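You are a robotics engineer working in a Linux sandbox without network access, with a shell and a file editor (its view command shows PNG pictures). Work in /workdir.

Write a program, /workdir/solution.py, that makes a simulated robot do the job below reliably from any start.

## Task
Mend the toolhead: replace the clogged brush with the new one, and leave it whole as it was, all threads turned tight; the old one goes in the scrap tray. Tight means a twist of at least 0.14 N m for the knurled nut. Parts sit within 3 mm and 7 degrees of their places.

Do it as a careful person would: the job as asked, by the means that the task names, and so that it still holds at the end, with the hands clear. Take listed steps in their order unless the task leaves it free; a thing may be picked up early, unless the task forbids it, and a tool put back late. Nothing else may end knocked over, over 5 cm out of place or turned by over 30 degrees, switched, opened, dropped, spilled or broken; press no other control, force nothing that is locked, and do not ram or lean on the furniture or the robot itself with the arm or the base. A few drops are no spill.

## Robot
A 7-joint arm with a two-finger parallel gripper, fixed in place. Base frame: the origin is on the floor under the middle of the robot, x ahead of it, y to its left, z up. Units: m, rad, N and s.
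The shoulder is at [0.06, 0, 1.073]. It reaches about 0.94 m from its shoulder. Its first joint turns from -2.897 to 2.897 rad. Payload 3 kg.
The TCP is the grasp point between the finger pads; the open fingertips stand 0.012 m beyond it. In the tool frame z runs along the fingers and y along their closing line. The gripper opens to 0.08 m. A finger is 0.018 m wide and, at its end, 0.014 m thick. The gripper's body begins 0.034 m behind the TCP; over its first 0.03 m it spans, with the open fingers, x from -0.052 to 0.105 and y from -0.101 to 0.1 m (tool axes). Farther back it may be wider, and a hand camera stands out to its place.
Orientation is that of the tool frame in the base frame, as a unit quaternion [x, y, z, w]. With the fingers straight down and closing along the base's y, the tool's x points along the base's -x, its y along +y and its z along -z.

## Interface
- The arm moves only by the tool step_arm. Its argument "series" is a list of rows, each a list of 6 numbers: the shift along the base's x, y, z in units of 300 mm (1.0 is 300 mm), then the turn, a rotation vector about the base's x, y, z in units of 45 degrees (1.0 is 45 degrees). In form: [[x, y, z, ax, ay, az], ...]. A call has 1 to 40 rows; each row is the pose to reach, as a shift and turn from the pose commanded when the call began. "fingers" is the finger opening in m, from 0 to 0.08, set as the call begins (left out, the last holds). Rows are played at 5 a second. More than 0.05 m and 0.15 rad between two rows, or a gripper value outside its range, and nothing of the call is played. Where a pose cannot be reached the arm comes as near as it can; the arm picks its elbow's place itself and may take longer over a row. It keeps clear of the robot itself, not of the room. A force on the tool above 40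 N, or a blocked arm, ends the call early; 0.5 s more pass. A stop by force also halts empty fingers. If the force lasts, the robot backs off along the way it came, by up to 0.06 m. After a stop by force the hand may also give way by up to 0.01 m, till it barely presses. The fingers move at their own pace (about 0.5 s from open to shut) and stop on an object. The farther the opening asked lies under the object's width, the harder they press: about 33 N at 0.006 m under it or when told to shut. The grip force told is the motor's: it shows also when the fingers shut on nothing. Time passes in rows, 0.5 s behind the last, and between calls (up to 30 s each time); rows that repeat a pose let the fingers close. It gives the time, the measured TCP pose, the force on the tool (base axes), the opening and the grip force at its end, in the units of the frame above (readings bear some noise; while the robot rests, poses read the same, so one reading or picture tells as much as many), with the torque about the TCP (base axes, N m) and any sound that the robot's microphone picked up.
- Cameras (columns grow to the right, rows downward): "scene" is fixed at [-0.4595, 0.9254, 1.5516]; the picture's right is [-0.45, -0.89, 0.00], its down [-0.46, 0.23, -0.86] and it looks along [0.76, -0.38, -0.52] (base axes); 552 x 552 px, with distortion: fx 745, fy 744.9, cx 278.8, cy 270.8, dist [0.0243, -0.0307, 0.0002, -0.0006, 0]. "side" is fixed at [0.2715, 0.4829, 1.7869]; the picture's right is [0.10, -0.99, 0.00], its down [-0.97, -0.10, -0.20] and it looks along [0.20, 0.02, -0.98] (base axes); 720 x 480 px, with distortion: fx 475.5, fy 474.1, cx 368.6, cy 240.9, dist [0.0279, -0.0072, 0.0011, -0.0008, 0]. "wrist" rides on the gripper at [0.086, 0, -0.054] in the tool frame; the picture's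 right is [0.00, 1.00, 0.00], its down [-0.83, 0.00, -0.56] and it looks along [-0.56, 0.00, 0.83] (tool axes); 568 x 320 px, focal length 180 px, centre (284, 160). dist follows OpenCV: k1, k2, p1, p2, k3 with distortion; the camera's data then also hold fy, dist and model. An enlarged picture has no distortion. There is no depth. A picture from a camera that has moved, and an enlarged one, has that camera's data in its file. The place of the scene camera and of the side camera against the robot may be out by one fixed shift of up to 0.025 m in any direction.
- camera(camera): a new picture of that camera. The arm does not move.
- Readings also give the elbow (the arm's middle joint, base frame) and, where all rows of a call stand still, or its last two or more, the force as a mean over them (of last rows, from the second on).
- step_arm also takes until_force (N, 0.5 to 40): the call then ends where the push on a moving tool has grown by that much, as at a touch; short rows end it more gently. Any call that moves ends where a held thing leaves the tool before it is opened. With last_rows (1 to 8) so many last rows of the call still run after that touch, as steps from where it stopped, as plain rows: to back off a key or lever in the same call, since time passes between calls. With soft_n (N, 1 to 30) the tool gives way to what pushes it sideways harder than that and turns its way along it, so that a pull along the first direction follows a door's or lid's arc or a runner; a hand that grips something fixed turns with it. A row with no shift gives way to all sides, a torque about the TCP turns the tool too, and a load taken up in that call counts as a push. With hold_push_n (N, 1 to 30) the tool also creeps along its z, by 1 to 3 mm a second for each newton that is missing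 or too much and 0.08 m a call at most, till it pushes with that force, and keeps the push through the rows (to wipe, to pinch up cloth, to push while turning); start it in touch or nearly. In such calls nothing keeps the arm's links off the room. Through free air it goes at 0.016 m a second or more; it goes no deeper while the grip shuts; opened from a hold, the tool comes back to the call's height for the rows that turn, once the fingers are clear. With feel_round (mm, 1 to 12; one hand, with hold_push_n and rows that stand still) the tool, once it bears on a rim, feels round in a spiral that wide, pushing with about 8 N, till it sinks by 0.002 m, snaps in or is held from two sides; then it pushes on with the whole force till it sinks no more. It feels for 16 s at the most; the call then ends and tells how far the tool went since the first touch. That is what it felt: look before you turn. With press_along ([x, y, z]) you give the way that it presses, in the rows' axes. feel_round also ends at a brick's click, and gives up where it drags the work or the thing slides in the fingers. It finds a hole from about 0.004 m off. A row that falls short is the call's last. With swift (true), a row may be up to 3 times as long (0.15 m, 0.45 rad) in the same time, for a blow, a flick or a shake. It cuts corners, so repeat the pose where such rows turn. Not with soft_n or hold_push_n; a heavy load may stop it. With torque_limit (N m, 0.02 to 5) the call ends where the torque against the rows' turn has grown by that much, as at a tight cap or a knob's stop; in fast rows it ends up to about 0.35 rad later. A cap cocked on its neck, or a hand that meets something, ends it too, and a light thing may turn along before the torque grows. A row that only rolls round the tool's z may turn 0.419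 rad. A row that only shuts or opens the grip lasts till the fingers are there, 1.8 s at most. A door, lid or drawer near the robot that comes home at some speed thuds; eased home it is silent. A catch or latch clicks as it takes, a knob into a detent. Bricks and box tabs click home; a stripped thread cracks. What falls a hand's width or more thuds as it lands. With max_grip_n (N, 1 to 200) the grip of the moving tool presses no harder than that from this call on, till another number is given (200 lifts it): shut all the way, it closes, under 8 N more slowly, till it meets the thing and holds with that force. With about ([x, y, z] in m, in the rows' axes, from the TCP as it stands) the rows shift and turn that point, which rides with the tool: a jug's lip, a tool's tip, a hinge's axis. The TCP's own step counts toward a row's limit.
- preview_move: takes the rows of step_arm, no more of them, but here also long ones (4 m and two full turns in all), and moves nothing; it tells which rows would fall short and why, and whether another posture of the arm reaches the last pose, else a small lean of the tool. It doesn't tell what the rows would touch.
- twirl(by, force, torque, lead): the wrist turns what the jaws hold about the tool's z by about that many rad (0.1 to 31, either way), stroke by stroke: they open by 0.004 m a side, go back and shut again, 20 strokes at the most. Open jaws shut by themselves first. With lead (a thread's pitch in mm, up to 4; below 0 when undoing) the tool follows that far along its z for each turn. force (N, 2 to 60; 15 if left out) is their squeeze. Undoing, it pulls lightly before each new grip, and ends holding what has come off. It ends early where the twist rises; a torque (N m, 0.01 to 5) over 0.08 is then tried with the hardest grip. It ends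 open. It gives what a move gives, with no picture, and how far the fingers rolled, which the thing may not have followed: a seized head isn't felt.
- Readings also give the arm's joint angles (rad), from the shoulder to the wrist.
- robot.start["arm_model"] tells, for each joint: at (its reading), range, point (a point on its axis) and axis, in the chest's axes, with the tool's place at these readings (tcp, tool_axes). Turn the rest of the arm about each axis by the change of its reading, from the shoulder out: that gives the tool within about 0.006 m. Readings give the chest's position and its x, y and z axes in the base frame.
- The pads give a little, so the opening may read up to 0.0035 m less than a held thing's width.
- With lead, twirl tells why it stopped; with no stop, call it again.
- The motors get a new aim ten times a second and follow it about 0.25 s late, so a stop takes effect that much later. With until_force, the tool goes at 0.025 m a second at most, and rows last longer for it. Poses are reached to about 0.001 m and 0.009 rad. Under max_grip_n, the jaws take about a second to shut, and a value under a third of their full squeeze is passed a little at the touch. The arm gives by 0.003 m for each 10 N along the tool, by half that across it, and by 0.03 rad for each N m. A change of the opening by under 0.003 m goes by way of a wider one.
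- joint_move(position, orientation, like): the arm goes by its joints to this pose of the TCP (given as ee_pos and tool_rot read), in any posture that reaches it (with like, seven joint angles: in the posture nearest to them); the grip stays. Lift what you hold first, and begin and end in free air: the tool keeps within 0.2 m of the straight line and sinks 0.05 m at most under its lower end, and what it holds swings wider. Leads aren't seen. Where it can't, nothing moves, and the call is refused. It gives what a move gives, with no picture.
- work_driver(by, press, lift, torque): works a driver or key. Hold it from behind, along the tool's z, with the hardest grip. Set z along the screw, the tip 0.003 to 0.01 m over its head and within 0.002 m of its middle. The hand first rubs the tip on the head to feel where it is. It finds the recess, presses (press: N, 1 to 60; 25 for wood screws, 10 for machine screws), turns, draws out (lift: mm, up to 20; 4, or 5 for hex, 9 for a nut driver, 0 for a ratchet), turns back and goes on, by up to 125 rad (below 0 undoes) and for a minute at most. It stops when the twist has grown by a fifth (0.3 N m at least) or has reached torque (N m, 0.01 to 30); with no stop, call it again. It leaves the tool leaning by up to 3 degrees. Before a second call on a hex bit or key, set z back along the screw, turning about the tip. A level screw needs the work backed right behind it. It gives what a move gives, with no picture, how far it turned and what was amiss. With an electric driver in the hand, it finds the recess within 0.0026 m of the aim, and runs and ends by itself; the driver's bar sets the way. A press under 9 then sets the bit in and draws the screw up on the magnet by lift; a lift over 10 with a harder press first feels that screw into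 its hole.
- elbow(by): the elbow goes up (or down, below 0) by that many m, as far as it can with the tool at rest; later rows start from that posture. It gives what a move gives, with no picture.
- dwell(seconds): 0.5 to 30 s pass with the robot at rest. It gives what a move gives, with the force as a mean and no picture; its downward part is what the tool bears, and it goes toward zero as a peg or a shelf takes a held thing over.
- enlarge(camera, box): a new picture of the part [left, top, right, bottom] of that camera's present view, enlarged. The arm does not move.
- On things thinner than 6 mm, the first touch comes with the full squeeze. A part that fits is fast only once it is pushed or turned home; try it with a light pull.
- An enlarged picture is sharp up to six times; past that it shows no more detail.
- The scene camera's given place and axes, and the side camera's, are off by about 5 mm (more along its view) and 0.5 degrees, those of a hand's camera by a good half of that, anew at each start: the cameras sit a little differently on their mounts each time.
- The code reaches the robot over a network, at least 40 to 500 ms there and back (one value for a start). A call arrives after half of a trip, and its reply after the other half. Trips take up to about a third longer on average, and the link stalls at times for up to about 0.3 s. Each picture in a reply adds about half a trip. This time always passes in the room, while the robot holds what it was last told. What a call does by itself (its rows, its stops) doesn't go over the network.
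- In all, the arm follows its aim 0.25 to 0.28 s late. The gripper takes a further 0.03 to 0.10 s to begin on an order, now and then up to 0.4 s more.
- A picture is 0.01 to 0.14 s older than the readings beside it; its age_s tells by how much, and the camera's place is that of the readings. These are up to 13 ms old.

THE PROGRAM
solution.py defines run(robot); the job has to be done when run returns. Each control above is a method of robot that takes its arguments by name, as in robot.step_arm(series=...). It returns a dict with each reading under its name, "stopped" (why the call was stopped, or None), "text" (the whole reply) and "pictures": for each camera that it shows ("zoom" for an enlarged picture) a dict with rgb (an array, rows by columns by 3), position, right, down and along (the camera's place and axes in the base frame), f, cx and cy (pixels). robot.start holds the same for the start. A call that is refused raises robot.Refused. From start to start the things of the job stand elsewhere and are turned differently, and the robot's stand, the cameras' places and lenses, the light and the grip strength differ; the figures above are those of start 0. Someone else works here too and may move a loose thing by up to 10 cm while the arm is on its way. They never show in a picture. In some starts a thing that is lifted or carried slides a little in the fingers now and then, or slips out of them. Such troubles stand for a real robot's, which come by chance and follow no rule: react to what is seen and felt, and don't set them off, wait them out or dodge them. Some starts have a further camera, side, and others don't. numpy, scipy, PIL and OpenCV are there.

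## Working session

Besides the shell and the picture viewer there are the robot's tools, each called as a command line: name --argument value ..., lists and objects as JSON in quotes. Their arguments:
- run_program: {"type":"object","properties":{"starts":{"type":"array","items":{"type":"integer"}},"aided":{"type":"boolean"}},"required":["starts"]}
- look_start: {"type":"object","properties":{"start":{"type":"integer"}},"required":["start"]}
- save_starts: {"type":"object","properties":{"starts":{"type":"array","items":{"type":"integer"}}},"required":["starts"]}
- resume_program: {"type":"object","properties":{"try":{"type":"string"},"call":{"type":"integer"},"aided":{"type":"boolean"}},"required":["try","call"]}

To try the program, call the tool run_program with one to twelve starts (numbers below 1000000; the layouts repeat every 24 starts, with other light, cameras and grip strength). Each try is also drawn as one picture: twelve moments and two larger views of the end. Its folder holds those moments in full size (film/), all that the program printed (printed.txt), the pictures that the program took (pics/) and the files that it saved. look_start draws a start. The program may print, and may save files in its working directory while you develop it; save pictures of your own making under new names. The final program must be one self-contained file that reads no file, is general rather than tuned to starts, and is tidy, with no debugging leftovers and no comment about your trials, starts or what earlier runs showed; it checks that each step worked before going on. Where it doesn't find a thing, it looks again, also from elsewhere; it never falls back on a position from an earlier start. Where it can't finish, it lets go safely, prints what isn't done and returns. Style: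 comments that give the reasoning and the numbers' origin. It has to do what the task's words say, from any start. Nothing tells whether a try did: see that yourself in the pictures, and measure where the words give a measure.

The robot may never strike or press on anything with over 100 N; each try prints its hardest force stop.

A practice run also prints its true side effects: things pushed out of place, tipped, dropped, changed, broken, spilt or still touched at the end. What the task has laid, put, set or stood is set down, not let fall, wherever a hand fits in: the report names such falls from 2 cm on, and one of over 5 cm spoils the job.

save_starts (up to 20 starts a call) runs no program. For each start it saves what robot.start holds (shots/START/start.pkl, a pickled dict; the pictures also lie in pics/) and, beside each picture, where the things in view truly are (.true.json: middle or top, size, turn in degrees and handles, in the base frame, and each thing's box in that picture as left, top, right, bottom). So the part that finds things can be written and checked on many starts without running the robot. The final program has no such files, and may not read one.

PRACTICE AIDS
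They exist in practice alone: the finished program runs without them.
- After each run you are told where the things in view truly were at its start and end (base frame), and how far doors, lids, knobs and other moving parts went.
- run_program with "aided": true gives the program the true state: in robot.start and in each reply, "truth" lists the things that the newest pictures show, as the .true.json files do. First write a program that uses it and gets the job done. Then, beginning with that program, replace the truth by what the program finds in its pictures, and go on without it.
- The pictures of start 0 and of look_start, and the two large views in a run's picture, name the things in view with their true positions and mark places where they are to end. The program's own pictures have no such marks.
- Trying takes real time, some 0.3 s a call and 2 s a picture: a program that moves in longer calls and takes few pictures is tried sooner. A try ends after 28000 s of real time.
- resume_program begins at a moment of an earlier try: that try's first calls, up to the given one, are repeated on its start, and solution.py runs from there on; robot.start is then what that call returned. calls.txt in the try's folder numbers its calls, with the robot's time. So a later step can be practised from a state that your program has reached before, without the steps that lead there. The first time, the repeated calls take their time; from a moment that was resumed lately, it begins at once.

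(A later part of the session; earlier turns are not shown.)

run_program --starts '[0,1,2,3,4,5,6,7,8,9,10,11]' --aided true

```text
start 0: the program ran to its end; ended at 28 s after 25 calls; force stops 0; side effects: none; picture: runs/017_start0/film.png
truly, at the start (base frame, m): new brush middle [0.364, 0.485, 0.806], turned -29.0 degrees; knurled nut middle [0.474, 0.474, 0.834], turned -45.0 degrees; storage cap middle [0.474, 0.474, 0.849], turned -45.0 degrees; clogged brush middle [0.474, 0.474, 0.832], turned -45.0 degrees; scrap tray top [0.754, 0.394, 0.744], turned -15.0 degrees; toolhead body middle [0.474, 0.474, 0.783], turned -45.0 degrees
truly, at the end (base frame, m): new brush middle [0.364, 0.485, 0.806], turned -29.0 degrees; knurled nut middle [0.474, 0.474, 0.834], turned -45.0 degrees; storage cap middle [0.474, 0.474, 0.849], turned -45.0 degrees; clogged brush middle [0.474, 0.474, 0.832], turned -45.0 degrees; scrap tray top [0.754, 0.394, 0.744], turned -15.0 degrees; brush block middle [0.333, 0.502, 0.766], turned -29.0 degrees; toolhead body middle [0.474, 0.474, 0.783], turned -45.0 degrees; leaflet middle [0.563, 0.721, 0.873], turned -54.0 degrees; scrap tray middle [0.754, 0.394, 0.755], turned -15.0 degrees
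az 26.417495985678553 [0.6939 0.3447 0.77  ]
 t 2.6 p [0.5665, 0.0908, 1.1193] e [-1.7 -1.7 -0.7] [2. 2. 0.] F [-0.3, 0.0, 0.2] T [-0.03, -0.04, 0.04] w 0.0799 0.1  
 t 4.5 p [0.491, 0.2473, 1.1184] e [-1.6  2.6 -1.6] [-1. -1.  0.] F [0.3, 0.7, -0.3] T [-0.03, -0.03, 0.01] w 0.0799 0.1  
 t 6.1 p [0.4155, 0.3971, 1.116] e [-1.4  0.2 -4. ] [-3. -2.  1.] F [-1.1, -0.4, -0.8] T [0.03, -0.01, -0.01] w 0.0799 0.1  
 t 8.1 p [0.4752, 0.4734, 1.1317] e [ 1.2 -0.6  1.7] [-2. -0. -4.] F [0.3, 0.3, 0.1] T [0.01, -0.02, -0.03] w 0.0799 0.1  
[0.614, 0.33, 0.188, 1.466, 0.201, 1.503, 1.033]
 t 9.8 p [0.4744, 0.4704, 0.9626] e [ 0.4 -3.6  2.6] [2. 2. 3.] F [-1.2, 0.5, 0.0] T [-0.01, -0.02, 0.01] w 0.0799 0.1  
[0.709, 0.353, 0.15, 1.885, -0.061, 0.908, 1.145]
 t 12.7 p [0.4743, 0.4736, 0.9602] e [ 0.3 -0.4  0.2] [-0. -0.  4.] F [-0.1, 1.1, -0.6] T [0.0, -0.01, 0.02] w 0.0799 0.2  
[0.532, 0.38, 0.349, 1.876, -0.161, 0.911, -0.182]
 t 15.6 p [0.4752, 0.4738, 0.96] e [ 1.2 -0.2  0. ] [-3. -3. -0.] F [-0.4, -0.2, -0.2] T [0.02, -0.01, 0.01] w 0.0799 0.1  
[0.38, 0.41, 0.518, 1.869, -0.253, 0.927, -1.515]
 t 18.5 p [0.4738, 0.4751, 0.9596] e [-0.2  1.1 -0.4] [ 2. -6.  0.] F [-0.3, -0.1, 0.3] T [0.0, -0.03, 0.01] w 0.0799 0.0  
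[0.18, 0.475, 0.749, 1.866, -0.396, 0.949, -2.822]
 t 20.3 p [0.4767, 0.4734, 1.1286] e [ 2.7 -0.6 -1.4] [1. 2. 0.] F [0.1, 0.2, -0.4] T [0.0, -0.01, -0.01] w 0.0799 0.0  
[0.169, 0.119, 0.749, 1.88, -0.316, 0.955, -2.344]
 t 23.6 p [0.3657, 0.4826, 0.9308] e [ 1.7 -2.4  0.8] [1. 2. 3.] F [-0.7, 0.0, 0.6] T [-0.01, -0.04, 0.01] w 0.0799 0.1  
 t 28.0 p [0.3652, 0.4845, 0.926] e [ 1.2 -0.5 -4. ] [ 1. -2. -1.] F [0.2, -0.5, 0.3] T [0.0, -0.02, 0.0] w 0.0799 0.1

start 1: the program ran to its end; ended at 29 s after 25 calls; force stops 0; side effects: none; picture: runs/017_start1/film.png
truly, at the start (base frame, m): new brush middle [0.297, 0.768, 0.806], turned -56.0 degrees; knurled nut middle [0.474, 0.615, 0.834], turned -45.0 degrees; storage cap middle [0.474, 0.615, 0.849], turned -45.0 degrees; clogged brush middle [0.474, 0.615, 0.832], turned -45.0 degrees; scrap tray top [0.695, 0.425, 0.744], turned -37.0 degrees
truly, at the end (base frame, m): new brush middle [0.297, 0.768, 0.806], turned -56.0 degrees; knurled nut middle [0.474, 0.615, 0.834], turned -45.0 degrees; storage cap middle [0.474, 0.615, 0.849], turned -45.0 degrees; clogged brush middle [0.474, 0.615, 0.832], turned -45.0 degrees; scrap tray top [0.695, 0.425, 0.744], turned -37.0 degrees; brush block middle [0.278, 0.798, 0.766], turned -56.0 degrees; toolhead body middle [0.474, 0.615, 0.783], turned -45.0 degrees; leaflet middle [0.61, 0.884, 0.873], turned -38.0 degrees
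az 56.06039015516921 [0.4685 0.6962 0.77  ]
 t 3.0 p [0.4474, 0.3606, 1.12] e [-0.7 -0.8  0. ] [-3. -2. -1.] F [0.3, -0.6, 0.6] T [0.01, 0.02, -0.02] w 0.0802 0.0  
 t 4.7 p [0.3068, 0.457, 1.1201] e [-0.3  0.7  0.1] [-1. -1.  1.] F [1.0, -0.1, -0.1] T [0.02, 0.02, 0.03] w 0.0802 0.0  
 t 6.3 p [0.1654, 0.5505, 1.1195] e [-0.6 -0.7 -0.5] [-3. -1.  2.] F [0.6, 0.4, -0.6] T [-0.02, 0.04, -0.02] w 0.0802 0.0  
 t 9.0 p [0.4503, 0.6087, 1.1285] e [0. 0. 0.] [0. 0. 0.] F [-0.2, 0.6, 0.2] T [-0.02, 0.01, -0.01] w 0.0802 0.1  {'out of reach, approached as far as the arm can': 'row 9 (row 9: the arm is stretched; short by 0.025 m and 0.087 rad)'}
[0.822, 0.93, 0.318, 0.503, 0.012, 1.874, 1.087]
 t 10.9 p [0.4729, 0.6145, 0.9594] e [-1.1 -0.5 -0.6] [-6. -2.  5.] F [0.7, -0.3, -1.0] T [0.01, -0.01, -0.01] w 0.0802 0.0  
[0.827, 0.733, 0.218, 1.286, -0.162, 1.143, 1.19]
 t 13.8 p [0.4741, 0.6143, 0.9598] e [ 0.1 -0.7 -0.2] [-4. -1.  2.] F [-0.7, 0.6, 0.9] T [-0.01, -0.02, -0.04] w 0.0802 0.1  
[0.679, 0.771, 0.436, 1.278, -0.328, 1.168, -0.129]
 t 16.9 p [0.4736, 0.6144, 0.9591] e [-0.4 -0.6 -0.9] [-0. -2.  1.] F [0.4, -0.4, -0.7] T [0.01, 0.0, 0.01] w 0.0802 0.0  
[0.545, 0.826, 0.648, 1.278, -0.497, 1.196, -1.447]
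 t 19.8 p [0.4744, 0.6145, 0.9598] e [ 0.4 -0.5 -0.2] [-1.  2.  3.] F [0.9, 0.8, 1.0] T [0.0, 0.0, -0.01] w 0.0802 0.1  
[0.428, 0.92, 0.866, 1.253, -0.688, 1.267, -2.772]
 t 21.5 p [0.4741, 0.6144, 1.1297] e [ 0.1 -0.6 -0.3] [ 5.  1. -7.] F [0.3, -0.3, -0.2] T [0.01, 0.02, 0.0] w 0.0802 0.1  
[0.421, 0.593, 0.836, 1.337, -0.674, 1.203, -2.217]
 t 25.4 p [0.2969, 0.7684, 0.9294] e [-0.1  0.4 -0.6] [-0. -0.  2.] F [0.0, -0.2, 0.1] T [-0.03, -0.01, -0.02] w 0.0802 0.1  
 t 28.7 p [0.2963, 0.7677, 0.9307] e [-0.7 -0.3  0.7] [-1.  3. -0.] F [0.3, -0.3, 0.0] T [0.0, 0.0, 0.0] w 0.0802 0.0

start 2: the program ran to its end; ended at 36 s after 25 calls; force stops 0; side effects: none; picture: runs/017_start2/film.png
truly, at the start (base frame, m): new brush middle [0.406, 0.696, 0.806], turned -13.0 degrees; knurled nut middle [0.438, 0.509, 0.834], turned -45.0 degrees; storage cap middle [0.438, 0.509, 0.849], turned -45.0 degrees; clogged brush middle [0.438, 0.509, 0.832], turned -45.0 degrees; scrap tray top [0.559, 0.382, 0.744], turned -18.0 degrees
truly, at the end (base frame, m): new brush middle [0.406, 0.696, 0.806], turned -13.0 degrees; knurled nut middle [0.438, 0.509, 0.834], turned -45.0 degrees; storage cap middle [0.438, 0.509, 0.849], turned -45.0 degrees; clogged brush middle [0.438, 0.509, 0.832], turned -45.0 degrees; scrap tray top [0.559, 0.382, 0.744], turned -18.0 degrees; brush block middle [0.372, 0.704, 0.766], turned -13.0 degrees; toolhead body middle [0.438, 0.509, 0.783], turned -45.0 degrees; leaflet middle [0.708, 0.722, 0.873], turned -27.0 degrees; scrap tray middle [0.559, 0.382, 0.755], turned -18.0 degrees
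az 53.72894180256335 [0.4548 0.6198 0.77  ]
 t 3.3 p [0.4629, 0.3434, 1.1213] e [0.5 0.5 1.3] [-7.  2. -1.] F [-1.7, -0.7, -0.4] T [0.06, -0.01, 0.0] w 0.0801 0.1  
 t 5.4 p [0.3256, 0.4443, 1.1188] e [ 0.2  0.9 -1.2] [-1. -1.  1.] F [0.4, 0.5, 0.2] T [0.01, 0.02, 0.0] w 0.0801 0.1  
 t 7.6 p [0.1888, 0.5452, 1.1183] e [ 0.5  1.2 -1.7] [-2. -1.  3.] F [0.8, -0.9, 0.8] T [0.05, 0.02, 0.02] w 0.0801 0.0  
 t 11.4 p [0.4376, 0.5093, 1.1286] e [-0.4  0.3 -1.4] [ 4.  0. -0.] F [-0.2, -0.4, 0.5] T [0.01, 0.0, 0.04] w 0.0801 0.1  
[0.649, 0.346, 0.248, 1.456, 0.182, 1.492, 1.047]
 t 14.3 p [0.4383, 0.5092, 0.96] e [0.3 0.2 0. ] [2. 4. 3.] F [-0.4, 1.0, -0.1] T [0.02, 0.04, 0.02] w 0.0801 0.0  
[0.749, 0.38, 0.199, 1.857, -0.087, 0.913, 1.173]
 t 17.7 p [0.4384, 0.5097, 0.9595] e [ 0.4  0.7 -0.5] [-6.  1.  2.] F [-0.3, 0.2, 0.2] T [0.0, 0.02, 0.02] w 0.0801 0.0  
[0.599, 0.401, 0.367, 1.848, -0.178, 0.929, -0.164]
 t 21.0 p [0.4382, 0.5098, 0.96] e [0.2 0.8 0. ] [-1. -2. -1.] F [-0.6, -0.2, 0.0] T [0.01, 0.0, -0.04] w 0.0801 0.1  
[0.405, 0.442, 0.585, 1.847, -0.298, 0.942, -1.482]
 t 24.4 p [0.438, 0.5099, 0.9601] e [0.  0.9 0.1] [-0. -4.  2.] F [0.5, -0.1, -0.6] T [-0.01, 0.04, 0.0] w 0.0801 0.1  
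[0.208, 0.52, 0.819, 1.838, -0.459, 0.981, -2.78]
 t 26.6 p [0.4387, 0.5087, 1.1298] e [ 0.7 -0.3 -0.2] [-1. -3. -4.] F [-1.3, -0.1, -0.1] T [0.01, 0.0, 0.04] w 0.0801 0.1  
[0.176, 0.143, 0.836, 1.862, -0.354, 0.969, -2.309]
 t 30.8 p [0.4072, 0.6963, 0.9292] e [ 1.2  0.3 -0.8] [-1. -2.  2.] F [-0.2, -0.5, 1.6] T [0.01, -0.02, 0.01] w 0.0801 0.0  
 t 35.9 p [0.4064, 0.6963, 0.9288] e [ 0.4  0.3 -1.2] [2. 1. 3.] F [0.4, 0.5, -0.7] T [0.01, -0.03, 0.01] w 0.0801 0.0

start 3: the program ran to its end; ended at 38 s after 25 calls; force stops 0; side effects: none; picture: runs/017_start3/film.png
truly, at the start (base frame, m): new brush middle [0.47, 0.591, 0.806], turned -57.0 degrees; knurled nut middle [0.474, 0.474, 0.834], turned -45.0 degrees; storage cap middle [0.474, 0.474, 0.849], turned -45.0 degrees; clogged brush middle [0.474, 0.474, 0.832], turned -45.0 degrees; scrap tray top [0.544, 0.29, 0.744], turned -23.0 degrees; toolhead body middle [0.474, 0.474, 0.783], turned -45.0 degrees; brush block middle [0.451, 0.62, 0.766], turned -57.0 degrees; scrap tray middle [0.544, 0.29, 0.755], turned -23.0 degrees
truly, at the end (base frame, m): new brush middle [0.47, 0.591, 0.806], turned -57.0 degrees; brass sleeve middle [0.474, 0.474, 0.846], turned -45.0 degrees; knurled nut middle [0.474, 0.474, 0.834], turned -45.0 degrees; storage cap middle [0.474, 0.474, 0.849], turned -45.0 degrees; clogged brush middle [0.474, 0.474, 0.832], turned -45.0 degrees; scrap tray top [0.544, 0.29, 0.744], turned -23.0 degrees; brush block middle [0.451, 0.62, 0.766], turned -57.0 degrees; toolhead body middle [0.474, 0.474, 0.783], turned -45.0 degrees; leaflet middle [0.787, 0.619, 0.873], turned -35.0 degrees; scrap tray middle [0.544, 0.29, 0.755], turned -23.0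 degrees
az 54.44126294678313 [0.4381 0.6129 0.77  ]
 t 3.4 p [0.4604, 0.3502, 1.1196] e [ 2.3  1.6 -0.4] [1. 1. 6.] F [-0.7, 0.4, 0.6] T [0.02, -0.04, 0.01] w 0.0801 0.1  
 t 6.5 p [0.321, 0.4496, 1.1192] e [ 1.2  2.2 -0.8] [-1. -0.  2.] F [-0.5, -0.5, 0.2] T [0.0, -0.01, -0.03] w 0.0801 0.0  
 t 8.9 p [0.1826, 0.545, 1.1213] e [ 1.1 -1.3  1.3] [-3. -1.  2.] F [-0.1, -0.3, 0.0] T [0.01, -0.02, 0.0] w 0.0801 0.0  
 t 13.1 p [0.4744, 0.4738, 1.1318] e [ 0.4 -0.2  1.8] [-3.  0. -1.] F [0.6, -0.1, 0.1] T [-0.03, 0.01, 0.01] w 0.0801 0.1  
[0.895, 0.332, -0.152, 1.457, 0.3, 1.525, 0.972]
 t 15.5 p [0.4745, 0.473, 0.9583] e [ 0.5 -1.  -1.7] [ 3.  4. -1.] F [-0.7, -0.7, 0.4] T [0.02, 0.03, 0.0] w 0.0801 0.1  
[1.031, 0.368, -0.197, 1.88, 0.096, 0.904, 1.052]
 t 19.1 p [0.4735, 0.4744, 0.959] e [-0.5  0.4 -1. ] [-3.  1.  6.] F [-0.4, 0.7, -0.1] T [0.01, 0.01, -0.02] w 0.0801 0.1  
[0.836, 0.363, 0.021, 1.876, -0.01, 0.906, -0.279]
 t 22.5 p [0.4736, 0.4743, 0.9604] e [-0.4  0.3  0.4] [-0. -0.  3.] F [0.3, 1.0, 0.0] T [-0.02, 0.0, 0.01] w 0.0801 0.0  
[0.679, 0.365, 0.19, 1.878, -0.086, 0.906, -1.625]
 t 26.1 p [0.4743, 0.4744, 0.9598] e [ 0.3  0.4 -0.2] [-2. -1.  0.] F [-0.9, 0.0, 0.1] T [-0.05, 0.0, -0.03] w 0.0801 0.1  
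[0.475, 0.391, 0.414, 1.873, -0.197, 0.916, -2.948]
 t 28.4 p [0.4755, 0.4721, 1.1294] e [ 1.5 -1.9 -0.6] [ 3.  5. -4.] F [0.7, 1.1, -0.3] T [0.0, -0.03, 0.02] w 0.0801 0.1  
[0.515, 0.089, 0.386, 1.885, -0.255, 0.946, -2.379]
 t 32.7 p [0.4694, 0.5903, 0.9275] e [-0.6 -0.7 -2.5] [-2.  1. -1.] F [-0.6, 0.1, 0.8] T [-0.01, -0.03, -0.02] w 0.0801 0.0  
 t 37.9 p [0.4712, 0.5914, 0.93] e [1.2 0.4 0. ] [ 2.  1. -1.] F [0.6, 0.0, -0.8] T [0.02, 0.02, 0.0] w 0.0801 0.0

start 4: the program ran to its end; ended at 35 s after 25 calls; force stops 0; side effects: none; picture: runs/017_start4/film.png
truly, at the start (base frame, m): new brush middle [0.453, 0.61, 0.806], turned -50.0 degrees; knurled nut middle [0.58, 0.58, 0.834], turned -45.0 degrees; storage cap middle [0.58, 0.58, 0.849], turned -45.0 degrees; clogged brush middle [0.58, 0.58, 0.832], turned -45.0 degrees; scrap tray top [0.776, 0.434, 0.744], turned -17.0 degrees
truly, at the end (base frame, m): new brush middle [0.453, 0.61, 0.806], turned -50.0 degrees; knurled nut middle [0.58, 0.58, 0.834], turned -45.0 degrees; storage cap middle [0.58, 0.58, 0.849], turned -45.0 degrees; clogged brush middle [0.58, 0.58, 0.832], turned -45.0 degrees; scrap tray top [0.776, 0.434, 0.744], turned -17.0 degrees; brush block middle [0.43, 0.637, 0.766], turned -50.0 degrees; toolhead body middle [0.58, 0.58, 0.783], turned -45.0 degrees; leaflet middle [0.664, 0.831, 0.873], turned -45.0 degrees; scrap tray middle [0.776, 0.434, 0.755], turned -17.0 degrees
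az 55.981025942495975 [0.4287 0.6352 0.77  ]
 t 4.7 p [0.4476, 0.3623, 1.1195] e [-1.   1.5 -0.5] [-0. -0. -4.] F [-0.2, -0.3, -0.1] T [0.02, 0.02, 0.03] w 0.08 0.0  
 t 7.5 p [0.308, 0.4556, 1.12] e [ 0.3 -0.3  0. ] [-0. -0. -4.] F [0.1, -0.4, 0.4] T [-0.03, 0.01, 0.02] w 0.08 0.0  
 t 9.4 p [0.1671, 0.5507, 1.1189] e [ 0.3 -0.3 -1.1] [-2. -1.  0.] F [0.2, 0.5, -0.6] T [0.05, -0.03, -0.01] w 0.08 0.2  
 t 13.1 p [0.4863, 0.5736, 1.127] e [0. 0. 0.] [0. 0. 0.] F [-1.2, -0.1, 0.0] T [0.01, 0.03, -0.03] w 0.08 0.0  {'out of reach, approached as far as the arm can': 'row 9 (row 9: the arm is stretched; short by 0.018 m and 0.052 rad)'}
[0.843, 0.881, 0.045, 0.562, 0.201, 1.888, 0.906]
 t 15.2 p [0.5818, 0.5802, 0.9591] e [ 1.8  0.2 -0.9] [ 1.  8. -1.] F [-0.5, -0.9, 0.0] T [0.01, 0.01, 0.0] w 0.08 0.2  
[0.84, 0.922, -0.003, 0.941, 0.009, 1.283, 1.1]
 t 18.4 p [0.5807, 0.5794, 0.959] e [ 0.7 -0.6 -1. ] [-1.  2.  4.] F [-1.1, -0.3, -0.1] T [-0.04, -0.03, 0.02] w 0.08 0.1  
[0.726, 0.92, 0.206, 0.962, -0.169, 1.278, -0.236]
 t 21.5 p [0.5808, 0.579, 0.9599] e [ 0.8 -1.  -0.1] [-3. -3. -3.] F [-0.1, -0.2, 0.2] T [-0.03, -0.02, -0.02] w 0.08 0.1  
[0.625, 0.948, 0.405, 0.953, -0.342, 1.3, -1.566]
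 t 24.6 p [0.5796, 0.5796, 0.9595] e [-0.4 -0.4 -0.5] [-0. -4.  0.] F [-0.2, 0.3, 0.2] T [0.0, 0.01, 0.0] w 0.08 0.1  
[0.532, 0.984, 0.592, 0.958, -0.504, 1.319, -2.904]
 t 26.6 p [0.5807, 0.5791, 1.1308] e [ 0.7 -0.9  0.8] [ 0. -4. -4.] F [-0.2, 0.0, -0.4] T [-0.05, 0.0, -0.04] w 0.08 0.1  
[0.56, 0.674, 0.517, 1.082, -0.534, 1.243, -2.335]
 t 30.2 p [0.4532, 0.6092, 0.9314] e [ 0.2 -0.8  1.4] [-1. -4. -6.] F [-0.3, 0.6, 0.3] T [-0.04, -0.01, -0.01] w 0.08 0.1  
 t 35.0 p [0.4543, 0.6092, 0.9291] e [ 1.3 -0.8 -0.9] [ 1.  3. -0.] F [0.2, 0.2, -0.3] T [-0.04, 0.01, 0.05] w 0.08 0.0

start 5: the program ran to its end; ended at 34 s after 25 calls; force stops 0; side effects: none; picture: runs/017_start5/film.png
truly, at the start (base frame, m): new brush middle [0.434, 0.784, 0.806], turned -40.0 degrees; knurled nut middle [0.509, 0.58, 0.834], turned -45.0 degrees; storage cap middle [0.509, 0.58, 0.849], turned -45.0 degrees; clogged brush middle [0.509, 0.58, 0.832], turned -45.0 degrees; scrap tray top [0.703, 0.353, 0.744], turned -22.0 degrees; toolhead body middle [0.509, 0.58, 0.783], turned -45.0 degrees; brush block middle [0.408, 0.807, 0.766], turned -40.0 degrees
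truly, at the end (base frame, m): new brush middle [0.434, 0.784, 0.806], turned -40.0 degrees; knurled nut middle [0.509, 0.58, 0.834], turned -45.0 degrees; storage cap middle [0.509, 0.58, 0.849], turned -45.0 degrees; clogged brush middle [0.509, 0.58, 0.832], turned -45.0 degrees; scrap tray top [0.703, 0.353, 0.744], turned -22.0 degrees; toolhead body middle [0.509, 0.58, 0.783], turned -45.0 degrees; brush block middle [0.408, 0.807, 0.766], turned -40.0 degrees; leaflet middle [0.726, 0.662, 0.873], turned -46.0 degrees
az 52.375827973667164 [0.5451 0.7072 0.77  ]
 t 3.7 p [0.471, 0.3311, 1.12] e [ 0.6 -0.7  0. ] [2. 6. 3.] F [0.6, -0.6, -0.1] T [0.0, 0.0, -0.01] w 0.0802 0.2  
 t 5.9 p [0.3374, 0.4346, 1.1191] e [ 1.6 -1.  -0.9] [-3.  0. -3.] F [1.0, -0.2, -0.2] T [0.01, 0.05, -0.02] w 0.0802 0.0  
 t 8.1 p [0.2013, 0.5385, 1.1187] e [ 0.2 -0.9 -1.3] [-2. -1. -3.] F [0.6, 0.0, 0.0] T [0.01, 0.02, -0.02] w 0.0802 0.0  
 t 11.3 p [0.4967, 0.5787, 1.1284] e [0. 0. 0.] [0. 0. 0.] F [-0.3, 1.2, 0.0] T [-0.02, 0.06, -0.02] w 0.0802 0.0  {'out of reach, approached as far as the arm can': 'row 9 (row 9: the arm is stretched; short by 0.013 m and 0.052 rad)'}
[0.871, 0.967, -0.112, 0.414, 0.361, 1.918, 1.051]
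 t 13.7 p [0.5071, 0.578, 0.9596] e [-1.9 -2.  -0.4] [-2.  0. -2.] F [0.9, 0.4, 0.6] T [0.02, 0.0, -0.04] w 0.0802 0.2  
[1.079, 0.695, -0.227, 1.356, 0.161, 1.112, 1.03]
 t 17.1 p [0.5082, 0.5793, 0.9614] e [-0.8 -0.7  1.4] [ 0. -7.  1.] F [-0.4, -0.5, 1.6] T [-0.01, -0.02, 0.0] w 0.0802 0.0  
[0.895, 0.684, 0.026, 1.351, -0.026, 1.105, -0.274]
 t 20.5 p [0.5086, 0.5785, 0.9614] e [-0.4 -1.5  1.4] [ 4. -1.  1.] F [-0.4, -0.4, 0.5] T [0.03, 0.03, 0.0] w 0.0802 0.0  
[0.73, 0.698, 0.25, 1.351, -0.176, 1.114, -1.595]
 t 24.0 p [0.5092, 0.5791, 0.962] e [ 0.2 -0.9  2. ] [-1.  2. -1.] F [0.5, -0.8, 0.0] T [0.01, 0.03, -0.02] w 0.0802 0.0  
[0.586, 0.74, 0.459, 1.33, -0.333, 1.148, -2.913]
 t 26.2 p [0.5088, 0.5791, 1.1312] e [-0.2 -0.9  1.2] [ 0. -1. -6.] F [1.3, 0.0, -0.5] T [-0.04, 0.0, -0.01] w 0.0802 0.0  
[0.651, 0.45, 0.386, 1.396, -0.389, 1.11, -2.344]
 t 30.9 p [0.4624, 0.6938, 1.0502] e [0. 0. 0.] [0. 0. 0.] F [-0.3, -0.4, 0.1] T [0.04, 0.02, 0.0] w 0.0802 0.0  {'out of reach, approached as far as the arm can': 'row 1 (row 1: the arm is stretched; short by 0.021 m and 0.0 rad)'}
 t 33.3 p [0.4596, 0.6973, 1.0424] e [0. 0. 0.] [0. 0. 0.] F [-0.1, 0.1, -0.2] T [-0.03, -0.01, 0.05] w 0.0802 0.0  {'out of reach, approached as far as the arm can': 'row 1 (row 1: the arm is stretched; short by 0.03 m and 0.0 rad)'}

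start 6: the program ran to its end; ended at 42 s after 25 calls; force stops 0; side effects: none; picture: runs/017_start6/film.png
truly, at the start (base frame, m): new brush middle [0.396, 0.672, 0.806], turned -34.0 degrees; knurled nut middle [0.544, 0.615, 0.834], turned -45.0 degrees; storage cap middle [0.544, 0.615, 0.849], turned -45.0 degrees; clogged brush middle [0.544, 0.615, 0.832], turned -45.0 degrees; scrap tray top [0.62, 0.39, 0.744], turned -57.0 degrees; brush block middle [0.366, 0.691, 0.766], turned -34.0 degrees
truly, at the end (base frame, m): new brush middle [0.396, 0.672, 0.806], turned -34.0 degrees; knurled nut middle [0.544, 0.615, 0.834], turned -45.0 degrees; storage cap middle [0.544, 0.615, 0.849], turned -45.0 degrees; clogged brush middle [0.544, 0.615, 0.832], turned -45.0 degrees; scrap tray top [0.62, 0.39, 0.744], turned -57.0 degrees; brush block middle [0.366, 0.691, 0.766], turned -34.0 degrees; toolhead body middle [0.544, 0.615, 0.783], turned -45.0 degrees; leaflet middle [0.765, 0.768, 0.873], turned -61.0 degrees; scrap tray middle [0.62, 0.39, 0.755], turned -57.0 degrees
az 60.902924771564805 [0.4072 0.7317 0.77  ]
 t 4.2 p [0.4157, 0.3978, 1.1182] e [-0.3 -0.1 -1.8] [-3.  3. -3.] F [-0.5, -0.1, 0.4] T [0.01, 0.0, -0.01] w 0.0799 0.0  
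 t 6.9 p [0.2673, 0.4828, 1.1204] e [-0.2  2.2  0.4] [-3. -1. -2.] F [-1.1, -0.8, -0.5] T [-0.03, 0.02, -0.01] w 0.0799 0.0  
 t 9.5 p [0.1179, 0.5629, 1.1215] e [-1.  -0.4  1.5] [-4. -0. -5.] F [-0.4, 0.7, 0.8] T [0.0, 0.0, 0.02] w 0.0799 0.1  
 t 13.4 p [0.4443, 0.6027, 1.1273] e [0. 0. 0.] [0. 0. 0.] F [0.8, -0.3, 0.2] T [-0.02, 0.01, 0.0] w 0.0799 0.2  {'out of reach, approached as far as the arm can': 'row 9 (row 9: the arm is stretched; short by 0.023 m and 0.07 rad)'}
[0.981, 0.929, -0.166, 0.48, 0.361, 1.937, 0.871]
 t 16.2 p [0.5439, 0.6139, 0.9601] e [-0.1 -1.1  0.1] [0. 2. 0.] F [0.8, 1.8, 0.7] T [-0.03, -0.06, 0.01] w 0.0799 0.1  
[1.04, 0.941, -0.262, 0.93, 0.22, 1.295, 1.023]
 t 20.2 p [0.5434, 0.6137, 0.9602] e [-0.6 -1.3  0.2] [-2. -1.  3.] F [-0.4, 0.5, -0.3] T [0.02, 0.01, 0.01] w 0.0799 0.1  
[0.923, 0.922, -0.035, 0.942, 0.028, 1.278, -0.304]
 t 24.0 p [0.5435, 0.6138, 0.9603] e [-0.5 -1.2  0.3] [-3. -3.  1.] F [-0.4, -0.1, -0.7] T [-0.01, -0.01, -0.03] w 0.0799 0.0  
[0.805, 0.93, 0.188, 0.935, -0.161, 1.288, -1.63]
 t 27.8 p [0.5444, 0.6143, 0.96] e [ 0.4 -0.7  0. ] [-2. -1.  3.] F [0.3, -1.3, 0.1] T [-0.01, 0.01, -0.01] w 0.0799 0.0  
[0.721, 0.958, 0.353, 0.92, -0.3, 1.307, -2.979]
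 t 30.4 p [0.544, 0.6143, 1.1298] e [ 0.  -0.7 -0.2] [-2. -1. -0.] F [0.3, -0.6, -0.1] T [-0.02, 0.02, 0.04] w 0.0799 0.0  
[0.78, 0.653, 0.262, 1.061, -0.363, 1.218, -2.405]
 t 35.0 p [0.3962, 0.6689, 0.9311] e [ 0.2 -3.1  1.1] [-2. -1.  0.] F [0.1, -0.2, -0.5] T [0.0, -0.03, 0.03] w 0.0799 0.1  
 t 40.7 p [0.3952, 0.672, 0.9312] e [-0.8  0.   1.2] [-3.  1.  4.] F [-0.2, -0.1, 0.8] T [0.0, 0.01, 0.02] w 0.0799 0.1

start 7: the program ran to its end; ended at 32 s after 25 calls; force stops 0; side effects: none; picture: runs/017_start7/film.png
truly, at the start (base frame, m): new brush middle [0.579, 0.628, 0.806], turned -23.0 degrees; knurled nut middle [0.58, 0.509, 0.834], turned -45.0 degrees; storage cap middle [0.58, 0.509, 0.849], turned -45.0 degrees; clogged brush middle [0.58, 0.509, 0.832], turned -45.0 degrees; scrap tray top [0.743, 0.33, 0.744], turned -34.0 degrees; toolhead body middle [0.58, 0.509, 0.783], turned -45.0 degrees
truly, at the end (base frame, m): new brush middle [0.579, 0.628, 0.806], turned -23.0 degrees; brass sleeve middle [0.58, 0.509, 0.846], turned -45.0 degrees; knurled nut middle [0.58, 0.509, 0.834], turned -45.0 degrees; storage cap middle [0.58, 0.509, 0.849], turned -45.0 degrees; clogged brush middle [0.58, 0.509, 0.832], turned -45.0 degrees; scrap tray top [0.743, 0.33, 0.744], turned -34.0 degrees; brush block middle [0.547, 0.642, 0.766], turned -23.0 degrees; toolhead body middle [0.58, 0.509, 0.783], turned -45.0 degrees; leaflet middle [0.757, 0.709, 0.873], turned -45.0 degrees; scrap tray middle [0.743, 0.33, 0.755], turned -34.0 degrees
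az 45.93026600162688 [0.5137 0.5306 0.77  ]
 t 3.2 p [0.5035, 0.2771, 1.1172] e [-1.2  0.2 -2.8] [3. 2. 4.] F [-0.4, 0.4, 0.0] T [-0.06, 0.01, 0.02] w 0.0799 0.0  
 t 5.2 p [0.3845, 0.3957, 1.1211] e [2.  0.5 1.1] [-1. -1.  1.] F [0.4, 0.2, -0.1] T [0.06, 0.08, -0.01] w 0.0799 0.0  
 t 7.2 p [0.2604, 0.5119, 1.1226] e [ 0.  -1.5  2.6] [-1. -1.  1.] F [-0.5, -0.8, 0.4] T [0.04, 0.01, 0.03] w 0.0799 0.1  
 t 11.2 p [0.5804, 0.5081, 1.1299] e [ 0.4 -0.9 -0.1] [ 9. -4. -2.] F [-0.2, -0.6, 0.0] T [0.05, 0.03, -0.02] w 0.0799 0.0  
[0.757, 0.942, -0.232, 0.464, 0.456, 1.895, 1.045]
 t 13.4 p [0.5809, 0.5079, 0.9615] e [ 0.9 -1.1  1.5] [3. 6. 2.] F [0.2, -0.3, -0.7] T [-0.03, -0.03, -0.03] w 0.0799 0.1  
[1.019, 0.696, -0.339, 1.368, 0.244, 1.119, 0.972]
 t 16.6 p [0.5808, 0.5096, 0.9599] e [ 0.8  0.6 -0.1] [0. 0. 4.] F [-0.5, 1.3, 0.1] T [-0.01, 0.01, -0.01] w 0.0799 0.1  
[0.862, 0.675, -0.119, 1.374, 0.084, 1.098, -0.342]
 t 19.9 p [0.5799, 0.5088, 0.9595] e [-0.1 -0.2 -0.5] [ 3. -3.  1.] F [0.7, -0.5, 0.3] T [-0.02, -0.02, 0.03] w 0.0799 0.1  
[0.67, 0.67, 0.14, 1.384, -0.098, 1.089, -1.644]
 t 23.1 p [0.5803, 0.5088, 0.9599] e [ 0.3 -0.2 -0.1] [ 3. -1.  4.] F [-0.7, -0.7, 0.4] T [0.02, 0.0, 0.0] w 0.0799 0.1  
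[0.51, 0.698, 0.361, 1.379, -0.257, 1.108, -2.96]
 t 25.1 p [0.5774, 0.5094, 1.1305] e [-2.6  0.4  0.5] [ 3.  4. -2.] F [-0.4, 1.1, -0.2] T [0.0, 0.04, 0.04] w 0.0799 0.1  
[0.588, 0.41, 0.283, 1.442, -0.325, 1.08, -2.379]
 t 28.8 p [0.5764, 0.6196, 0.9702] e [0. 0. 0.] [0. 0. 0.] F [0.1, 0.0, -0.2] T [0.0, -0.03, -0.02] w 0.0799 0.1  {'out of reach, approached as far as the arm can': 'row 2 (row 2: the arm is stretched; short by 0.011 m and 0.0 rad)'}
 t 31.4 p [0.576, 0.6253, 0.9308] e [-3.  -2.7  0.8] [-2.  1.  1.] F [-0.6, -0.4, 0.0] T [0.03, -0.03, 0.02] w 0.0799 0.0

start 8: the program ran to its end; ended at 25 s after 25 calls; force stops 0; side effects: none; picture: runs/017_start8/film.png
truly, at the start (base frame, m): new brush middle [0.447, 0.751, 0.806], turned -40.0 degrees; knurled nut middle [0.474, 0.474, 0.834], turned -45.0 degrees; storage cap middle [0.474, 0.474, 0.849], turned -45.0 degrees; clogged brush middle [0.474, 0.474, 0.832], turned -45.0 degrees; scrap tray top [0.634, 0.337, 0.744], turned -64.0 degrees
truly, at the end (base frame, m): new brush middle [0.447, 0.751, 0.806], turned -40.0 degrees; knurled nut middle [0.474, 0.474, 0.834], turned -45.0 degrees; storage cap middle [0.474, 0.474, 0.849], turned -45.0 degrees; clogged brush middle [0.474, 0.474, 0.832], turned -45.0 degrees; scrap tray top [0.634, 0.337, 0.744], turned -64.0 degrees; brush block middle [0.42, 0.773, 0.766], turned -40.0 degrees; toolhead body middle [0.474, 0.474, 0.783], turned -45.0 degrees; leaflet middle [0.762, 0.624, 0.873], turned -49.0 degrees
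az 24.385226683853563 [0.8087 0.3666 0.77  ]
 t 2.2 p [0.5693, 0.0715, 1.1202] e [-1.8 -0.7  0.2] [ 4. -1.  2.] F [0.7, 0.0, -0.6] T [0.01, -0.01, -0.02] w 0.08 0.0  
 t 3.9 p [0.5002, 0.2285, 1.1198] e [-0.7  1.4 -0.2] [-0. -4. -3.] F [-0.2, -0.2, -0.3] T [-0.03, 0.05, 0.03] w 0.08 0.2  
 t 5.5 p [0.4303, 0.383, 1.1213] e [-0.4  1.1  1.3] [-0. -4. -3.] F [0.1, -0.2, 0.4] T [0.0, 0.01, 0.01] w 0.08 0.0  
 t 7.4 p [0.4739, 0.4729, 1.129] e [-0.1 -1.1 -1. ] [ 1. -0. -2.] F [0.8, 0.1, -0.4] T [-0.02, 0.01, 0.02] w 0.08 0.0  
[0.55, 0.33, 0.267, 1.478, 0.178, 1.491, 1.045]
 t 9.1 p [0.474, 0.4737, 0.961] e [ 0.  -0.3  1. ] [-1.  4. -1.] F [0.4, -0.1, 1.0] T [0.02, -0.01, 0.01] w 0.08 0.0  
[0.651, 0.368, 0.218, 1.873, -0.096, 0.913, 1.176]
 t 11.9 p [0.4738, 0.4737, 0.9608] e [-0.2 -0.3  0.8] [ 1. -2. -0.] F [-0.6, 0.1, -0.1] T [-0.01, 0.01, -0.01] w 0.08 0.0  
[0.469, 0.387, 0.417, 1.876, -0.194, 0.915, -0.157]
 t 14.8 p [0.4734, 0.4749, 0.9607] e [-0.6  0.9  0.7] [-1. -4.  3.] F [-0.7, -0.3, 0.1] T [0.0, 0.04, -0.02] w 0.08 0.1  
[0.283, 0.435, 0.63, 1.869, -0.318, 0.937, -1.475]
 t 17.7 p [0.4735, 0.474, 0.9606] e [-0.5  0.   0.6] [ 3. -1.  5.] F [-0.6, 0.6, -0.4] T [0.01, 0.02, 0.0] w 0.08 0.1  
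[0.082, 0.52, 0.864, 1.862, -0.475, 0.976, -2.777]
 t 19.3 p [0.4745, 0.4724, 1.1302] e [ 0.5 -1.6  0.2] [-3. -0. -2.] F [0.1, 0.0, -0.5] T [0.02, 0.02, -0.01] w 0.08 0.1  
[0.037, 0.127, 0.892, 1.881, -0.342, 0.965, -2.323]
 t 22.9 p [0.45, 0.6942, 1.0217] e [0. 0. 0.] [0. 0. 0.] F [0.4, -0.3, 0.2] T [-0.01, 0.0, 0.01] w 0.08 0.1  {'out of reach, approached as far as the arm can': 'row 1 (row 1: the arm is stretched; short by 0.033 m and 0.0 rad)'}
 t 25.0 p [0.4483, 0.699, 1.0114] e [0. 0. 0.] [0. 0. 0.] F [0.0, -0.1, 0.5] T [0.03, 0.01, -0.01] w 0.08 0.1  {'out of reach, approached as far as the arm can': 'row 1 (row 1: the arm is stretched; short by 0.024 m and 0.0 rad)'}

start 9: the program ran to its end; ended at 44 s after 25 calls; force stops 0; side effects: none; picture: runs/017_start9/film.png
truly, at the start (base frame, m): new brush middle [0.365, 0.582, 0.806], turned -49.0 degrees; knurled nut middle [0.509, 0.438, 0.834], turned -45.0 degrees; storage cap middle [0.509, 0.438, 0.849], turned -45.0 degrees; clogged brush middle [0.509, 0.438, 0.832], turned -45.0 degrees; scrap tray top [0.738, 0.173, 0.744], turned -10.0 degrees; toolhead body middle [0.509, 0.438, 0.783], turned -45.0 degrees; brush block middle [0.342, 0.609, 0.766], turned -49.0 degrees
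truly, at the end (base frame, m): new brush middle [0.365, 0.582, 0.806], turned -49.0 degrees; knurled nut middle [0.509, 0.438, 0.834], turned -45.0 degrees; storage cap middle [0.509, 0.438, 0.849], turned -45.0 degrees; clogged brush middle [0.509, 0.438, 0.832], turned -45.0 degrees; scrap tray top [0.738, 0.173, 0.744], turned -10.0 degrees; brush block middle [0.342, 0.609, 0.766], turned -49.0 degrees; toolhead body middle [0.509, 0.438, 0.783], turned -45.0 degrees; leaflet middle [0.768, 0.51, 0.873], turned -45.0 degrees
az 41.46243485021192 [0.5066 0.4476 0.77  ]
 t 3.7 p [0.526, 0.2361, 1.1199] e [ 1.3 -0.7 -0.1] [ 3.  4. -1.] F [0.5, -0.6, 0.3] T [0.02, -0.01, 0.0] w 0.0799 0.1  
 t 6.4 p [0.4124, 0.3652, 1.121] e [0.2 1.  1. ] [-2. -1. -2.] F [0.6, -0.4, 0.5] T [0.02, 0.05, -0.01] w 0.0799 0.1  
 t 10.0 p [0.3013, 0.4912, 1.1214] e [ 1.7 -0.4  1.4] [ 1.  3. -2.] F [-0.1, -0.3, -0.3] T [0.0, 0.03, 0.05] w 0.0799 0.2  
 t 14.3 p [0.5091, 0.4392, 1.1305] e [0.1 1.2 0.5] [-2.  2.  2.] F [-0.6, 0.4, 0.2] T [0.03, -0.01, -0.03] w 0.0799 0.1  
[0.78, 0.326, -0.106, 1.468, 0.288, 1.518, 0.972]
 t 17.8 p [0.5081, 0.4391, 0.9611] e [-0.9  1.1  1.1] [ 2. -2. -3.] F [-0.9, 0.8, -0.4] T [0.01, -0.03, -0.04] w 0.0799 0.0  
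[0.881, 0.354, -0.115, 1.887, 0.051, 0.901, 1.08]
 t 21.6 p [0.5093, 0.4375, 0.9597] e [ 0.3 -0.5 -0.3] [-0. -0.  4.] F [0.7, -1.1, -0.5] T [0.03, 0.04, 0.02] w 0.0799 0.1  
[0.728, 0.354, 0.049, 1.887, -0.023, 0.901, -0.276]
 t 25.5 p [0.5097, 0.4379, 0.9604] e [ 0.7 -0.1  0.4] [-2. -6.  0.] F [-0.2, -0.8, -0.5] T [-0.01, -0.01, -0.04] w 0.0799 0.0  
[0.534, 0.365, 0.258, 1.885, -0.122, 0.904, -1.602]
 t 29.4 p [0.5095, 0.4381, 0.9601] e [0.5 0.1 0.1] [-1. -3. -0.] F [0.4, 0.5, 0.3] T [-0.02, 0.0, 0.01] w 0.0799 0.1  
[0.365, 0.389, 0.445, 1.881, -0.211, 0.915, -2.941]
 t 32.1 p [0.5076, 0.4379, 1.1317] e [-1.4 -0.1  1.7] [ 4. -0.  0.] F [0.9, -0.2, -0.6] T [0.02, 0.01, 0.01] w 0.0799 0.1  
[0.405, 0.077, 0.421, 1.895, -0.253, 0.942, -2.382]
 t 36.9 p [0.3662, 0.5826, 0.9295] e [ 1.2  0.6 -0.5] [-1. -2.  1.] F [0.8, 0.0, -0.4] T [-0.01, 0.02, 0.0] w 0.0799 0.2  
 t 42.6 p [0.3657, 0.5829, 0.9313] e [0.7 0.9 1.3] [ 1. -2. -0.] F [-0.3, -0.2, 0.7] T [0.0, 0.0, -0.02] w 0.0799 0.1

start 10: the program ran to its end; ended at 38 s after 25 calls; force stops 0; side effects: none; picture: runs/017_start10/film.png
truly, at the start (base frame, m): new brush middle [0.326, 0.521, 0.806], turned -84.0 degrees; knurled nut middle [0.438, 0.438, 0.834], turned -45.0 degrees; storage cap middle [0.438, 0.438, 0.849], turned -45.0 degrees; clogged brush middle [0.438, 0.438, 0.832], turned -45.0 degrees; scrap tray top [0.672, 0.322, 0.744], turned -70.0 degrees
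truly, at the end (base frame, m): new brush middle [0.326, 0.521, 0.806], turned -84.0 degrees; knurled nut middle [0.438, 0.438, 0.834], turned -45.0 degrees; storage cap middle [0.438, 0.438, 0.849], turned -45.0 degrees; clogged brush middle [0.438, 0.438, 0.832], turned -45.0 degrees; scrap tray top [0.672, 0.322, 0.744], turned -70.0 degrees; brush block middle [0.322, 0.555, 0.766], turned -84.0 degrees; toolhead body middle [0.438, 0.438, 0.783], turned -45.0 degrees; leaflet middle [0.58, 0.745, 0.873], turned -40.0 degrees; scrap tray middle [0.672, 0.322, 0.755], turned -70.0 degrees
az 45.14928163452134 [0.5516 0.5545 0.77  ]
 t 4.1 p [0.5095, 0.2684, 1.1211] e [ 1.1 -1.6  1.1] [-4.  1. -1.] F [0.0, 0.7, 0.2] T [0.0, -0.01, 0.01] w 0.0802 0.1  
 t 6.5 p [0.3872, 0.3885, 1.1206] e [-0.7 -1.4  0.6] [-5. -2. -0.] F [0.3, -0.9, -0.3] T [0.01, 0.02, 0.02] w 0.0802 0.0  
 t 9.4 p [0.265, 0.5078, 1.1212] e [-2.4 -2.   1.2] [-2.  1. -1.] F [-0.6, -1.1, 0.7] T [-0.02, 0.03, 0.01] w 0.0802 0.1  
 t 13.2 p [0.4401, 0.4371, 1.1299] e [ 2.1 -0.9 -0.1] [-5.  2. -1.] F [1.0, 0.5, -0.1] T [0.03, 0.04, -0.01] w 0.0802 0.0  
[0.546, 0.161, 0.243, 1.703, 0.222, 1.442, 1.007]
 t 15.7 p [0.4386, 0.4372, 0.9586] e [ 0.6 -0.8 -1.4] [-0. -0. -1.] F [1.4, 0.3, 0.2] T [0.03, -0.04, 0.04] w 0.0802 0.0  
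[0.628, 0.23, 0.234, 2.082, -0.072, 0.836, 1.168]
 t 19.1 p [0.437, 0.4376, 0.9592] e [-1.  -0.4 -0.8] [-1.  2.  2.] F [0.6, -0.4, 0.3] T [-0.02, 0.03, 0.02] w 0.0802 0.1  
[0.483, 0.239, 0.387, 2.084, -0.12, 0.841, -0.194]
 t 22.5 p [0.4379, 0.4372, 0.96] e [-0.1 -0.8  0. ] [-3. -1.  3.] F [-0.2, 0.1, 0.3] T [-0.02, 0.01, 0.01] w 0.0802 0.1  
[0.325, 0.258, 0.552, 2.08, -0.185, 0.848, -1.548]
 t 25.9 p [0.4378, 0.4381, 0.96] e [-0.2  0.1  0. ] [-2. -1.  5.] F [0.4, -0.5, 0.5] T [0.0, -0.01, 0.0] w 0.0802 0.1  
[0.187, 0.288, 0.7, 2.077, -0.248, 0.855, -2.902]
 t 28.1 p [0.438, 0.4363, 1.1326] e [ 0.  -1.7  2.6] [ 4. -1. -4.] F [0.4, 0.8, 0.2] T [0.01, 0.02, 0.02] w 0.0802 0.0  
[0.173, -0.103, 0.705, 2.077, -0.136, 0.899, -2.443]
 t 32.0 p [0.3255, 0.5201, 0.9314] e [-0.5 -0.9  1.4] [ 2. -1. -2.] F [-0.4, -0.3, 0.8] T [0.02, -0.02, -0.03] w 0.0802 0.0  
 t 37.1 p [0.3263, 0.521, 0.9317] e [0.3 0.  1.7] [0. 0. 3.] F [0.0, -0.1, 0.0] T [0.0, 0.01, 0.02] w 0.0802 0.1

start 11: the program ran to its end; ended at 29 s after 25 calls; force stops 0; side effects: none; picture: runs/017_start11/film.png
truly, at the start (base frame, m): new brush middle [0.449, 0.602, 0.806], turned -64.0 degrees; knurled nut middle [0.544, 0.544, 0.834], turned -45.0 degrees; storage cap middle [0.544, 0.544, 0.849], turned -45.0 degrees; clogged brush middle [0.544, 0.544, 0.832], turned -45.0 degrees; scrap tray top [0.793, 0.338, 0.744], turned -32.0 degrees; toolhead body middle [0.544, 0.544, 0.783], turned -45.0 degrees
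truly, at the end (base frame, m): new brush middle [0.449, 0.602, 0.806], turned -64.0 degrees; knurled nut middle [0.544, 0.544, 0.834], turned -45.0 degrees; storage cap middle [0.544, 0.544, 0.849], turned -45.0 degrees; clogged brush middle [0.544, 0.544, 0.832], turned -45.0 degrees; scrap tray top [0.793, 0.338, 0.744], turned -32.0 degrees; brush block middle [0.434, 0.634, 0.766], turned -64.0 degrees; toolhead body middle [0.544, 0.544, 0.783], turned -45.0 degrees; leaflet middle [0.749, 0.789, 0.873], turned -32.0 degrees
az 48.876876383431195 [0.5173 0.5925 0.77  ]
 t 2.8 p [0.4903, 0.3021, 1.1198] e [ 0.5 -0.4 -0.2] [-2.  4.  4.] F [0.8, 0.2, 0.0] T [-0.01, 0.01, 0.04] w 0.0797 0.1  
 t 4.4 p [0.3609, 0.4149, 1.1196] e [-0.8  0.6 -0.4] [-4. -2. -2.] F [0.4, 1.0, 0.4] T [-0.02, 0.01, 0.0] w 0.0797 0.0  
 t 6.0 p [0.2332, 0.527, 1.1204] e [-0.5  0.9  0.4] [-4. -2. -2.] F [-0.8, 0.0, 0.8] T [-0.01, 0.03, -0.02] w 0.0797 0.1  
 t 9.6 p [0.5435, 0.5429, 1.1285] e [-0.5 -1.1 -1.5] [ 4. -1. -7.] F [0.5, -0.4, 0.0] T [0.0, 0.0, 0.01] w 0.0797 0.0  
[0.623, 0.939, 0.445, 0.513, -0.079, 1.854, 1.168]
 t 11.2 p [0.5442, 0.5439, 0.9603] e [ 0.2 -0.1  0.3] [1. 4. 1.] F [-0.1, 0.5, 0.6] T [-0.03, -0.01, 0.02] w 0.0797 0.1  
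[0.628, 0.691, 0.291, 1.37, -0.202, 1.112, 1.206]
 t 14.2 p [0.5438, 0.5445, 0.9604] e [-0.2  0.5  0.4] [-2. -1.  2.] F [-0.4, -0.3, 0.5] T [0.02, 0.0, 0.02] w 0.0797 0.0  
[0.482, 0.735, 0.504, 1.361, -0.368, 1.14, -0.105]
 t 17.0 p [0.5444, 0.544, 0.9599] e [ 0.4  0.  -0.1] [ 2. -1. -0.] F [-0.8, 0.2, -0.4] T [0.03, 0.0, 0.0] w 0.0797 0.0  
[0.33, 0.812, 0.737, 1.351, -0.553, 1.185, -1.414]
 t 19.9 p [0.5435, 0.5442, 0.9599] e [-0.5  0.2 -0.1] [ 2. -4.  2.] F [0.5, 0.1, -0.2] T [-0.03, 0.0, -0.05] w 0.0797 0.2  
[0.213, 0.915, 0.949, 1.34, -0.747, 1.253, -2.73]
 t 21.8 p [0.5441, 0.5447, 1.1295] e [ 0.1  0.7 -0.5] [1. 2. 0.] F [0.8, 0.4, -0.2] T [0.01, -0.02, 0.0] w 0.0797 0.0  
[0.199, 0.586, 0.937, 1.4, -0.714, 1.203, -2.199]
 t 24.9 p [0.4489, 0.6027, 0.9297] e [-0.1  0.7 -0.3] [ 1.  2. -2.] F [0.9, 0.0, 0.8] T [0.0, -0.01, -0.02] w 0.0797 0.0  
 t 29.1 p [0.4498, 0.6019, 0.931] e [ 0.8 -0.1  1. ] [2. 1. 1.] F [-0.4, -0.5, 0.5] T [-0.01, 0.0, 0.0] w 0.0797 0.1
```

```bash
cd /workdir
ls runs/017_start0; python3 - <<'EOF'
import pickle,numpy as np
from PIL import Image
ims=[]
for s in range(12):
    D=pickle.load(open(f'runs/017_start{s}/data.pkl','rb'))
    print(s,D['start']['arm_model']['point'][0],D['survey'][1]['f'],D['survey'][1].keys() if s==0 else '')
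    ims.append(D['survey'][1]['rgb'])
Image.fromarray(np.vstack([np.hstack(ims[i:i+3]) for i in range(0,12,3)])).save('/tmp/v/a.png')
ims=[]
for s in (0,3,8):
    D=pickle.load(open(f'runs/017_start{s}/data.pkl','rb'))
    ims+= [D['cal'][i]['rgb'] for i in (0,2,3)]
Image.fromarray(np.vstack([np.hstack(ims[i:i+3]) for i in range(0,9,3)])).save('/tmp/v/b.png')
EOF
```

```text
calls.txt
data.pkl
film
film.png
pics
printed.txt
solution.py
0 [0.06, 0.0, 0.0] 179.9 dict_keys(['position', 'right', 'down', 'along', 'f', 'cx', 'cy', 'age_s', 'rgb'])
1 [0.06, 0.0, 0.0] 179.9 
2 [0.06, 0.0, 0.0] 179.9 
3 [0.06, 0.0, 0.0] 179.9 
4 [0.06, 0.0, 0.0] 179.9 
5 [0.06, 0.0, 0.0] 179.9 
6 [0.06, 0.0, 0.0] 179.9 
7 [0.06, 0.0, 0.0] 179.9 
8 [0.06, 0.0, 0.0] 179.9 
9 [0.06, 0.0, 0.0] 179.9 
10 [0.06, 0.0, 0.0] 179.9 
11 [0.06, 0.0, 0.0] 179.9 
```

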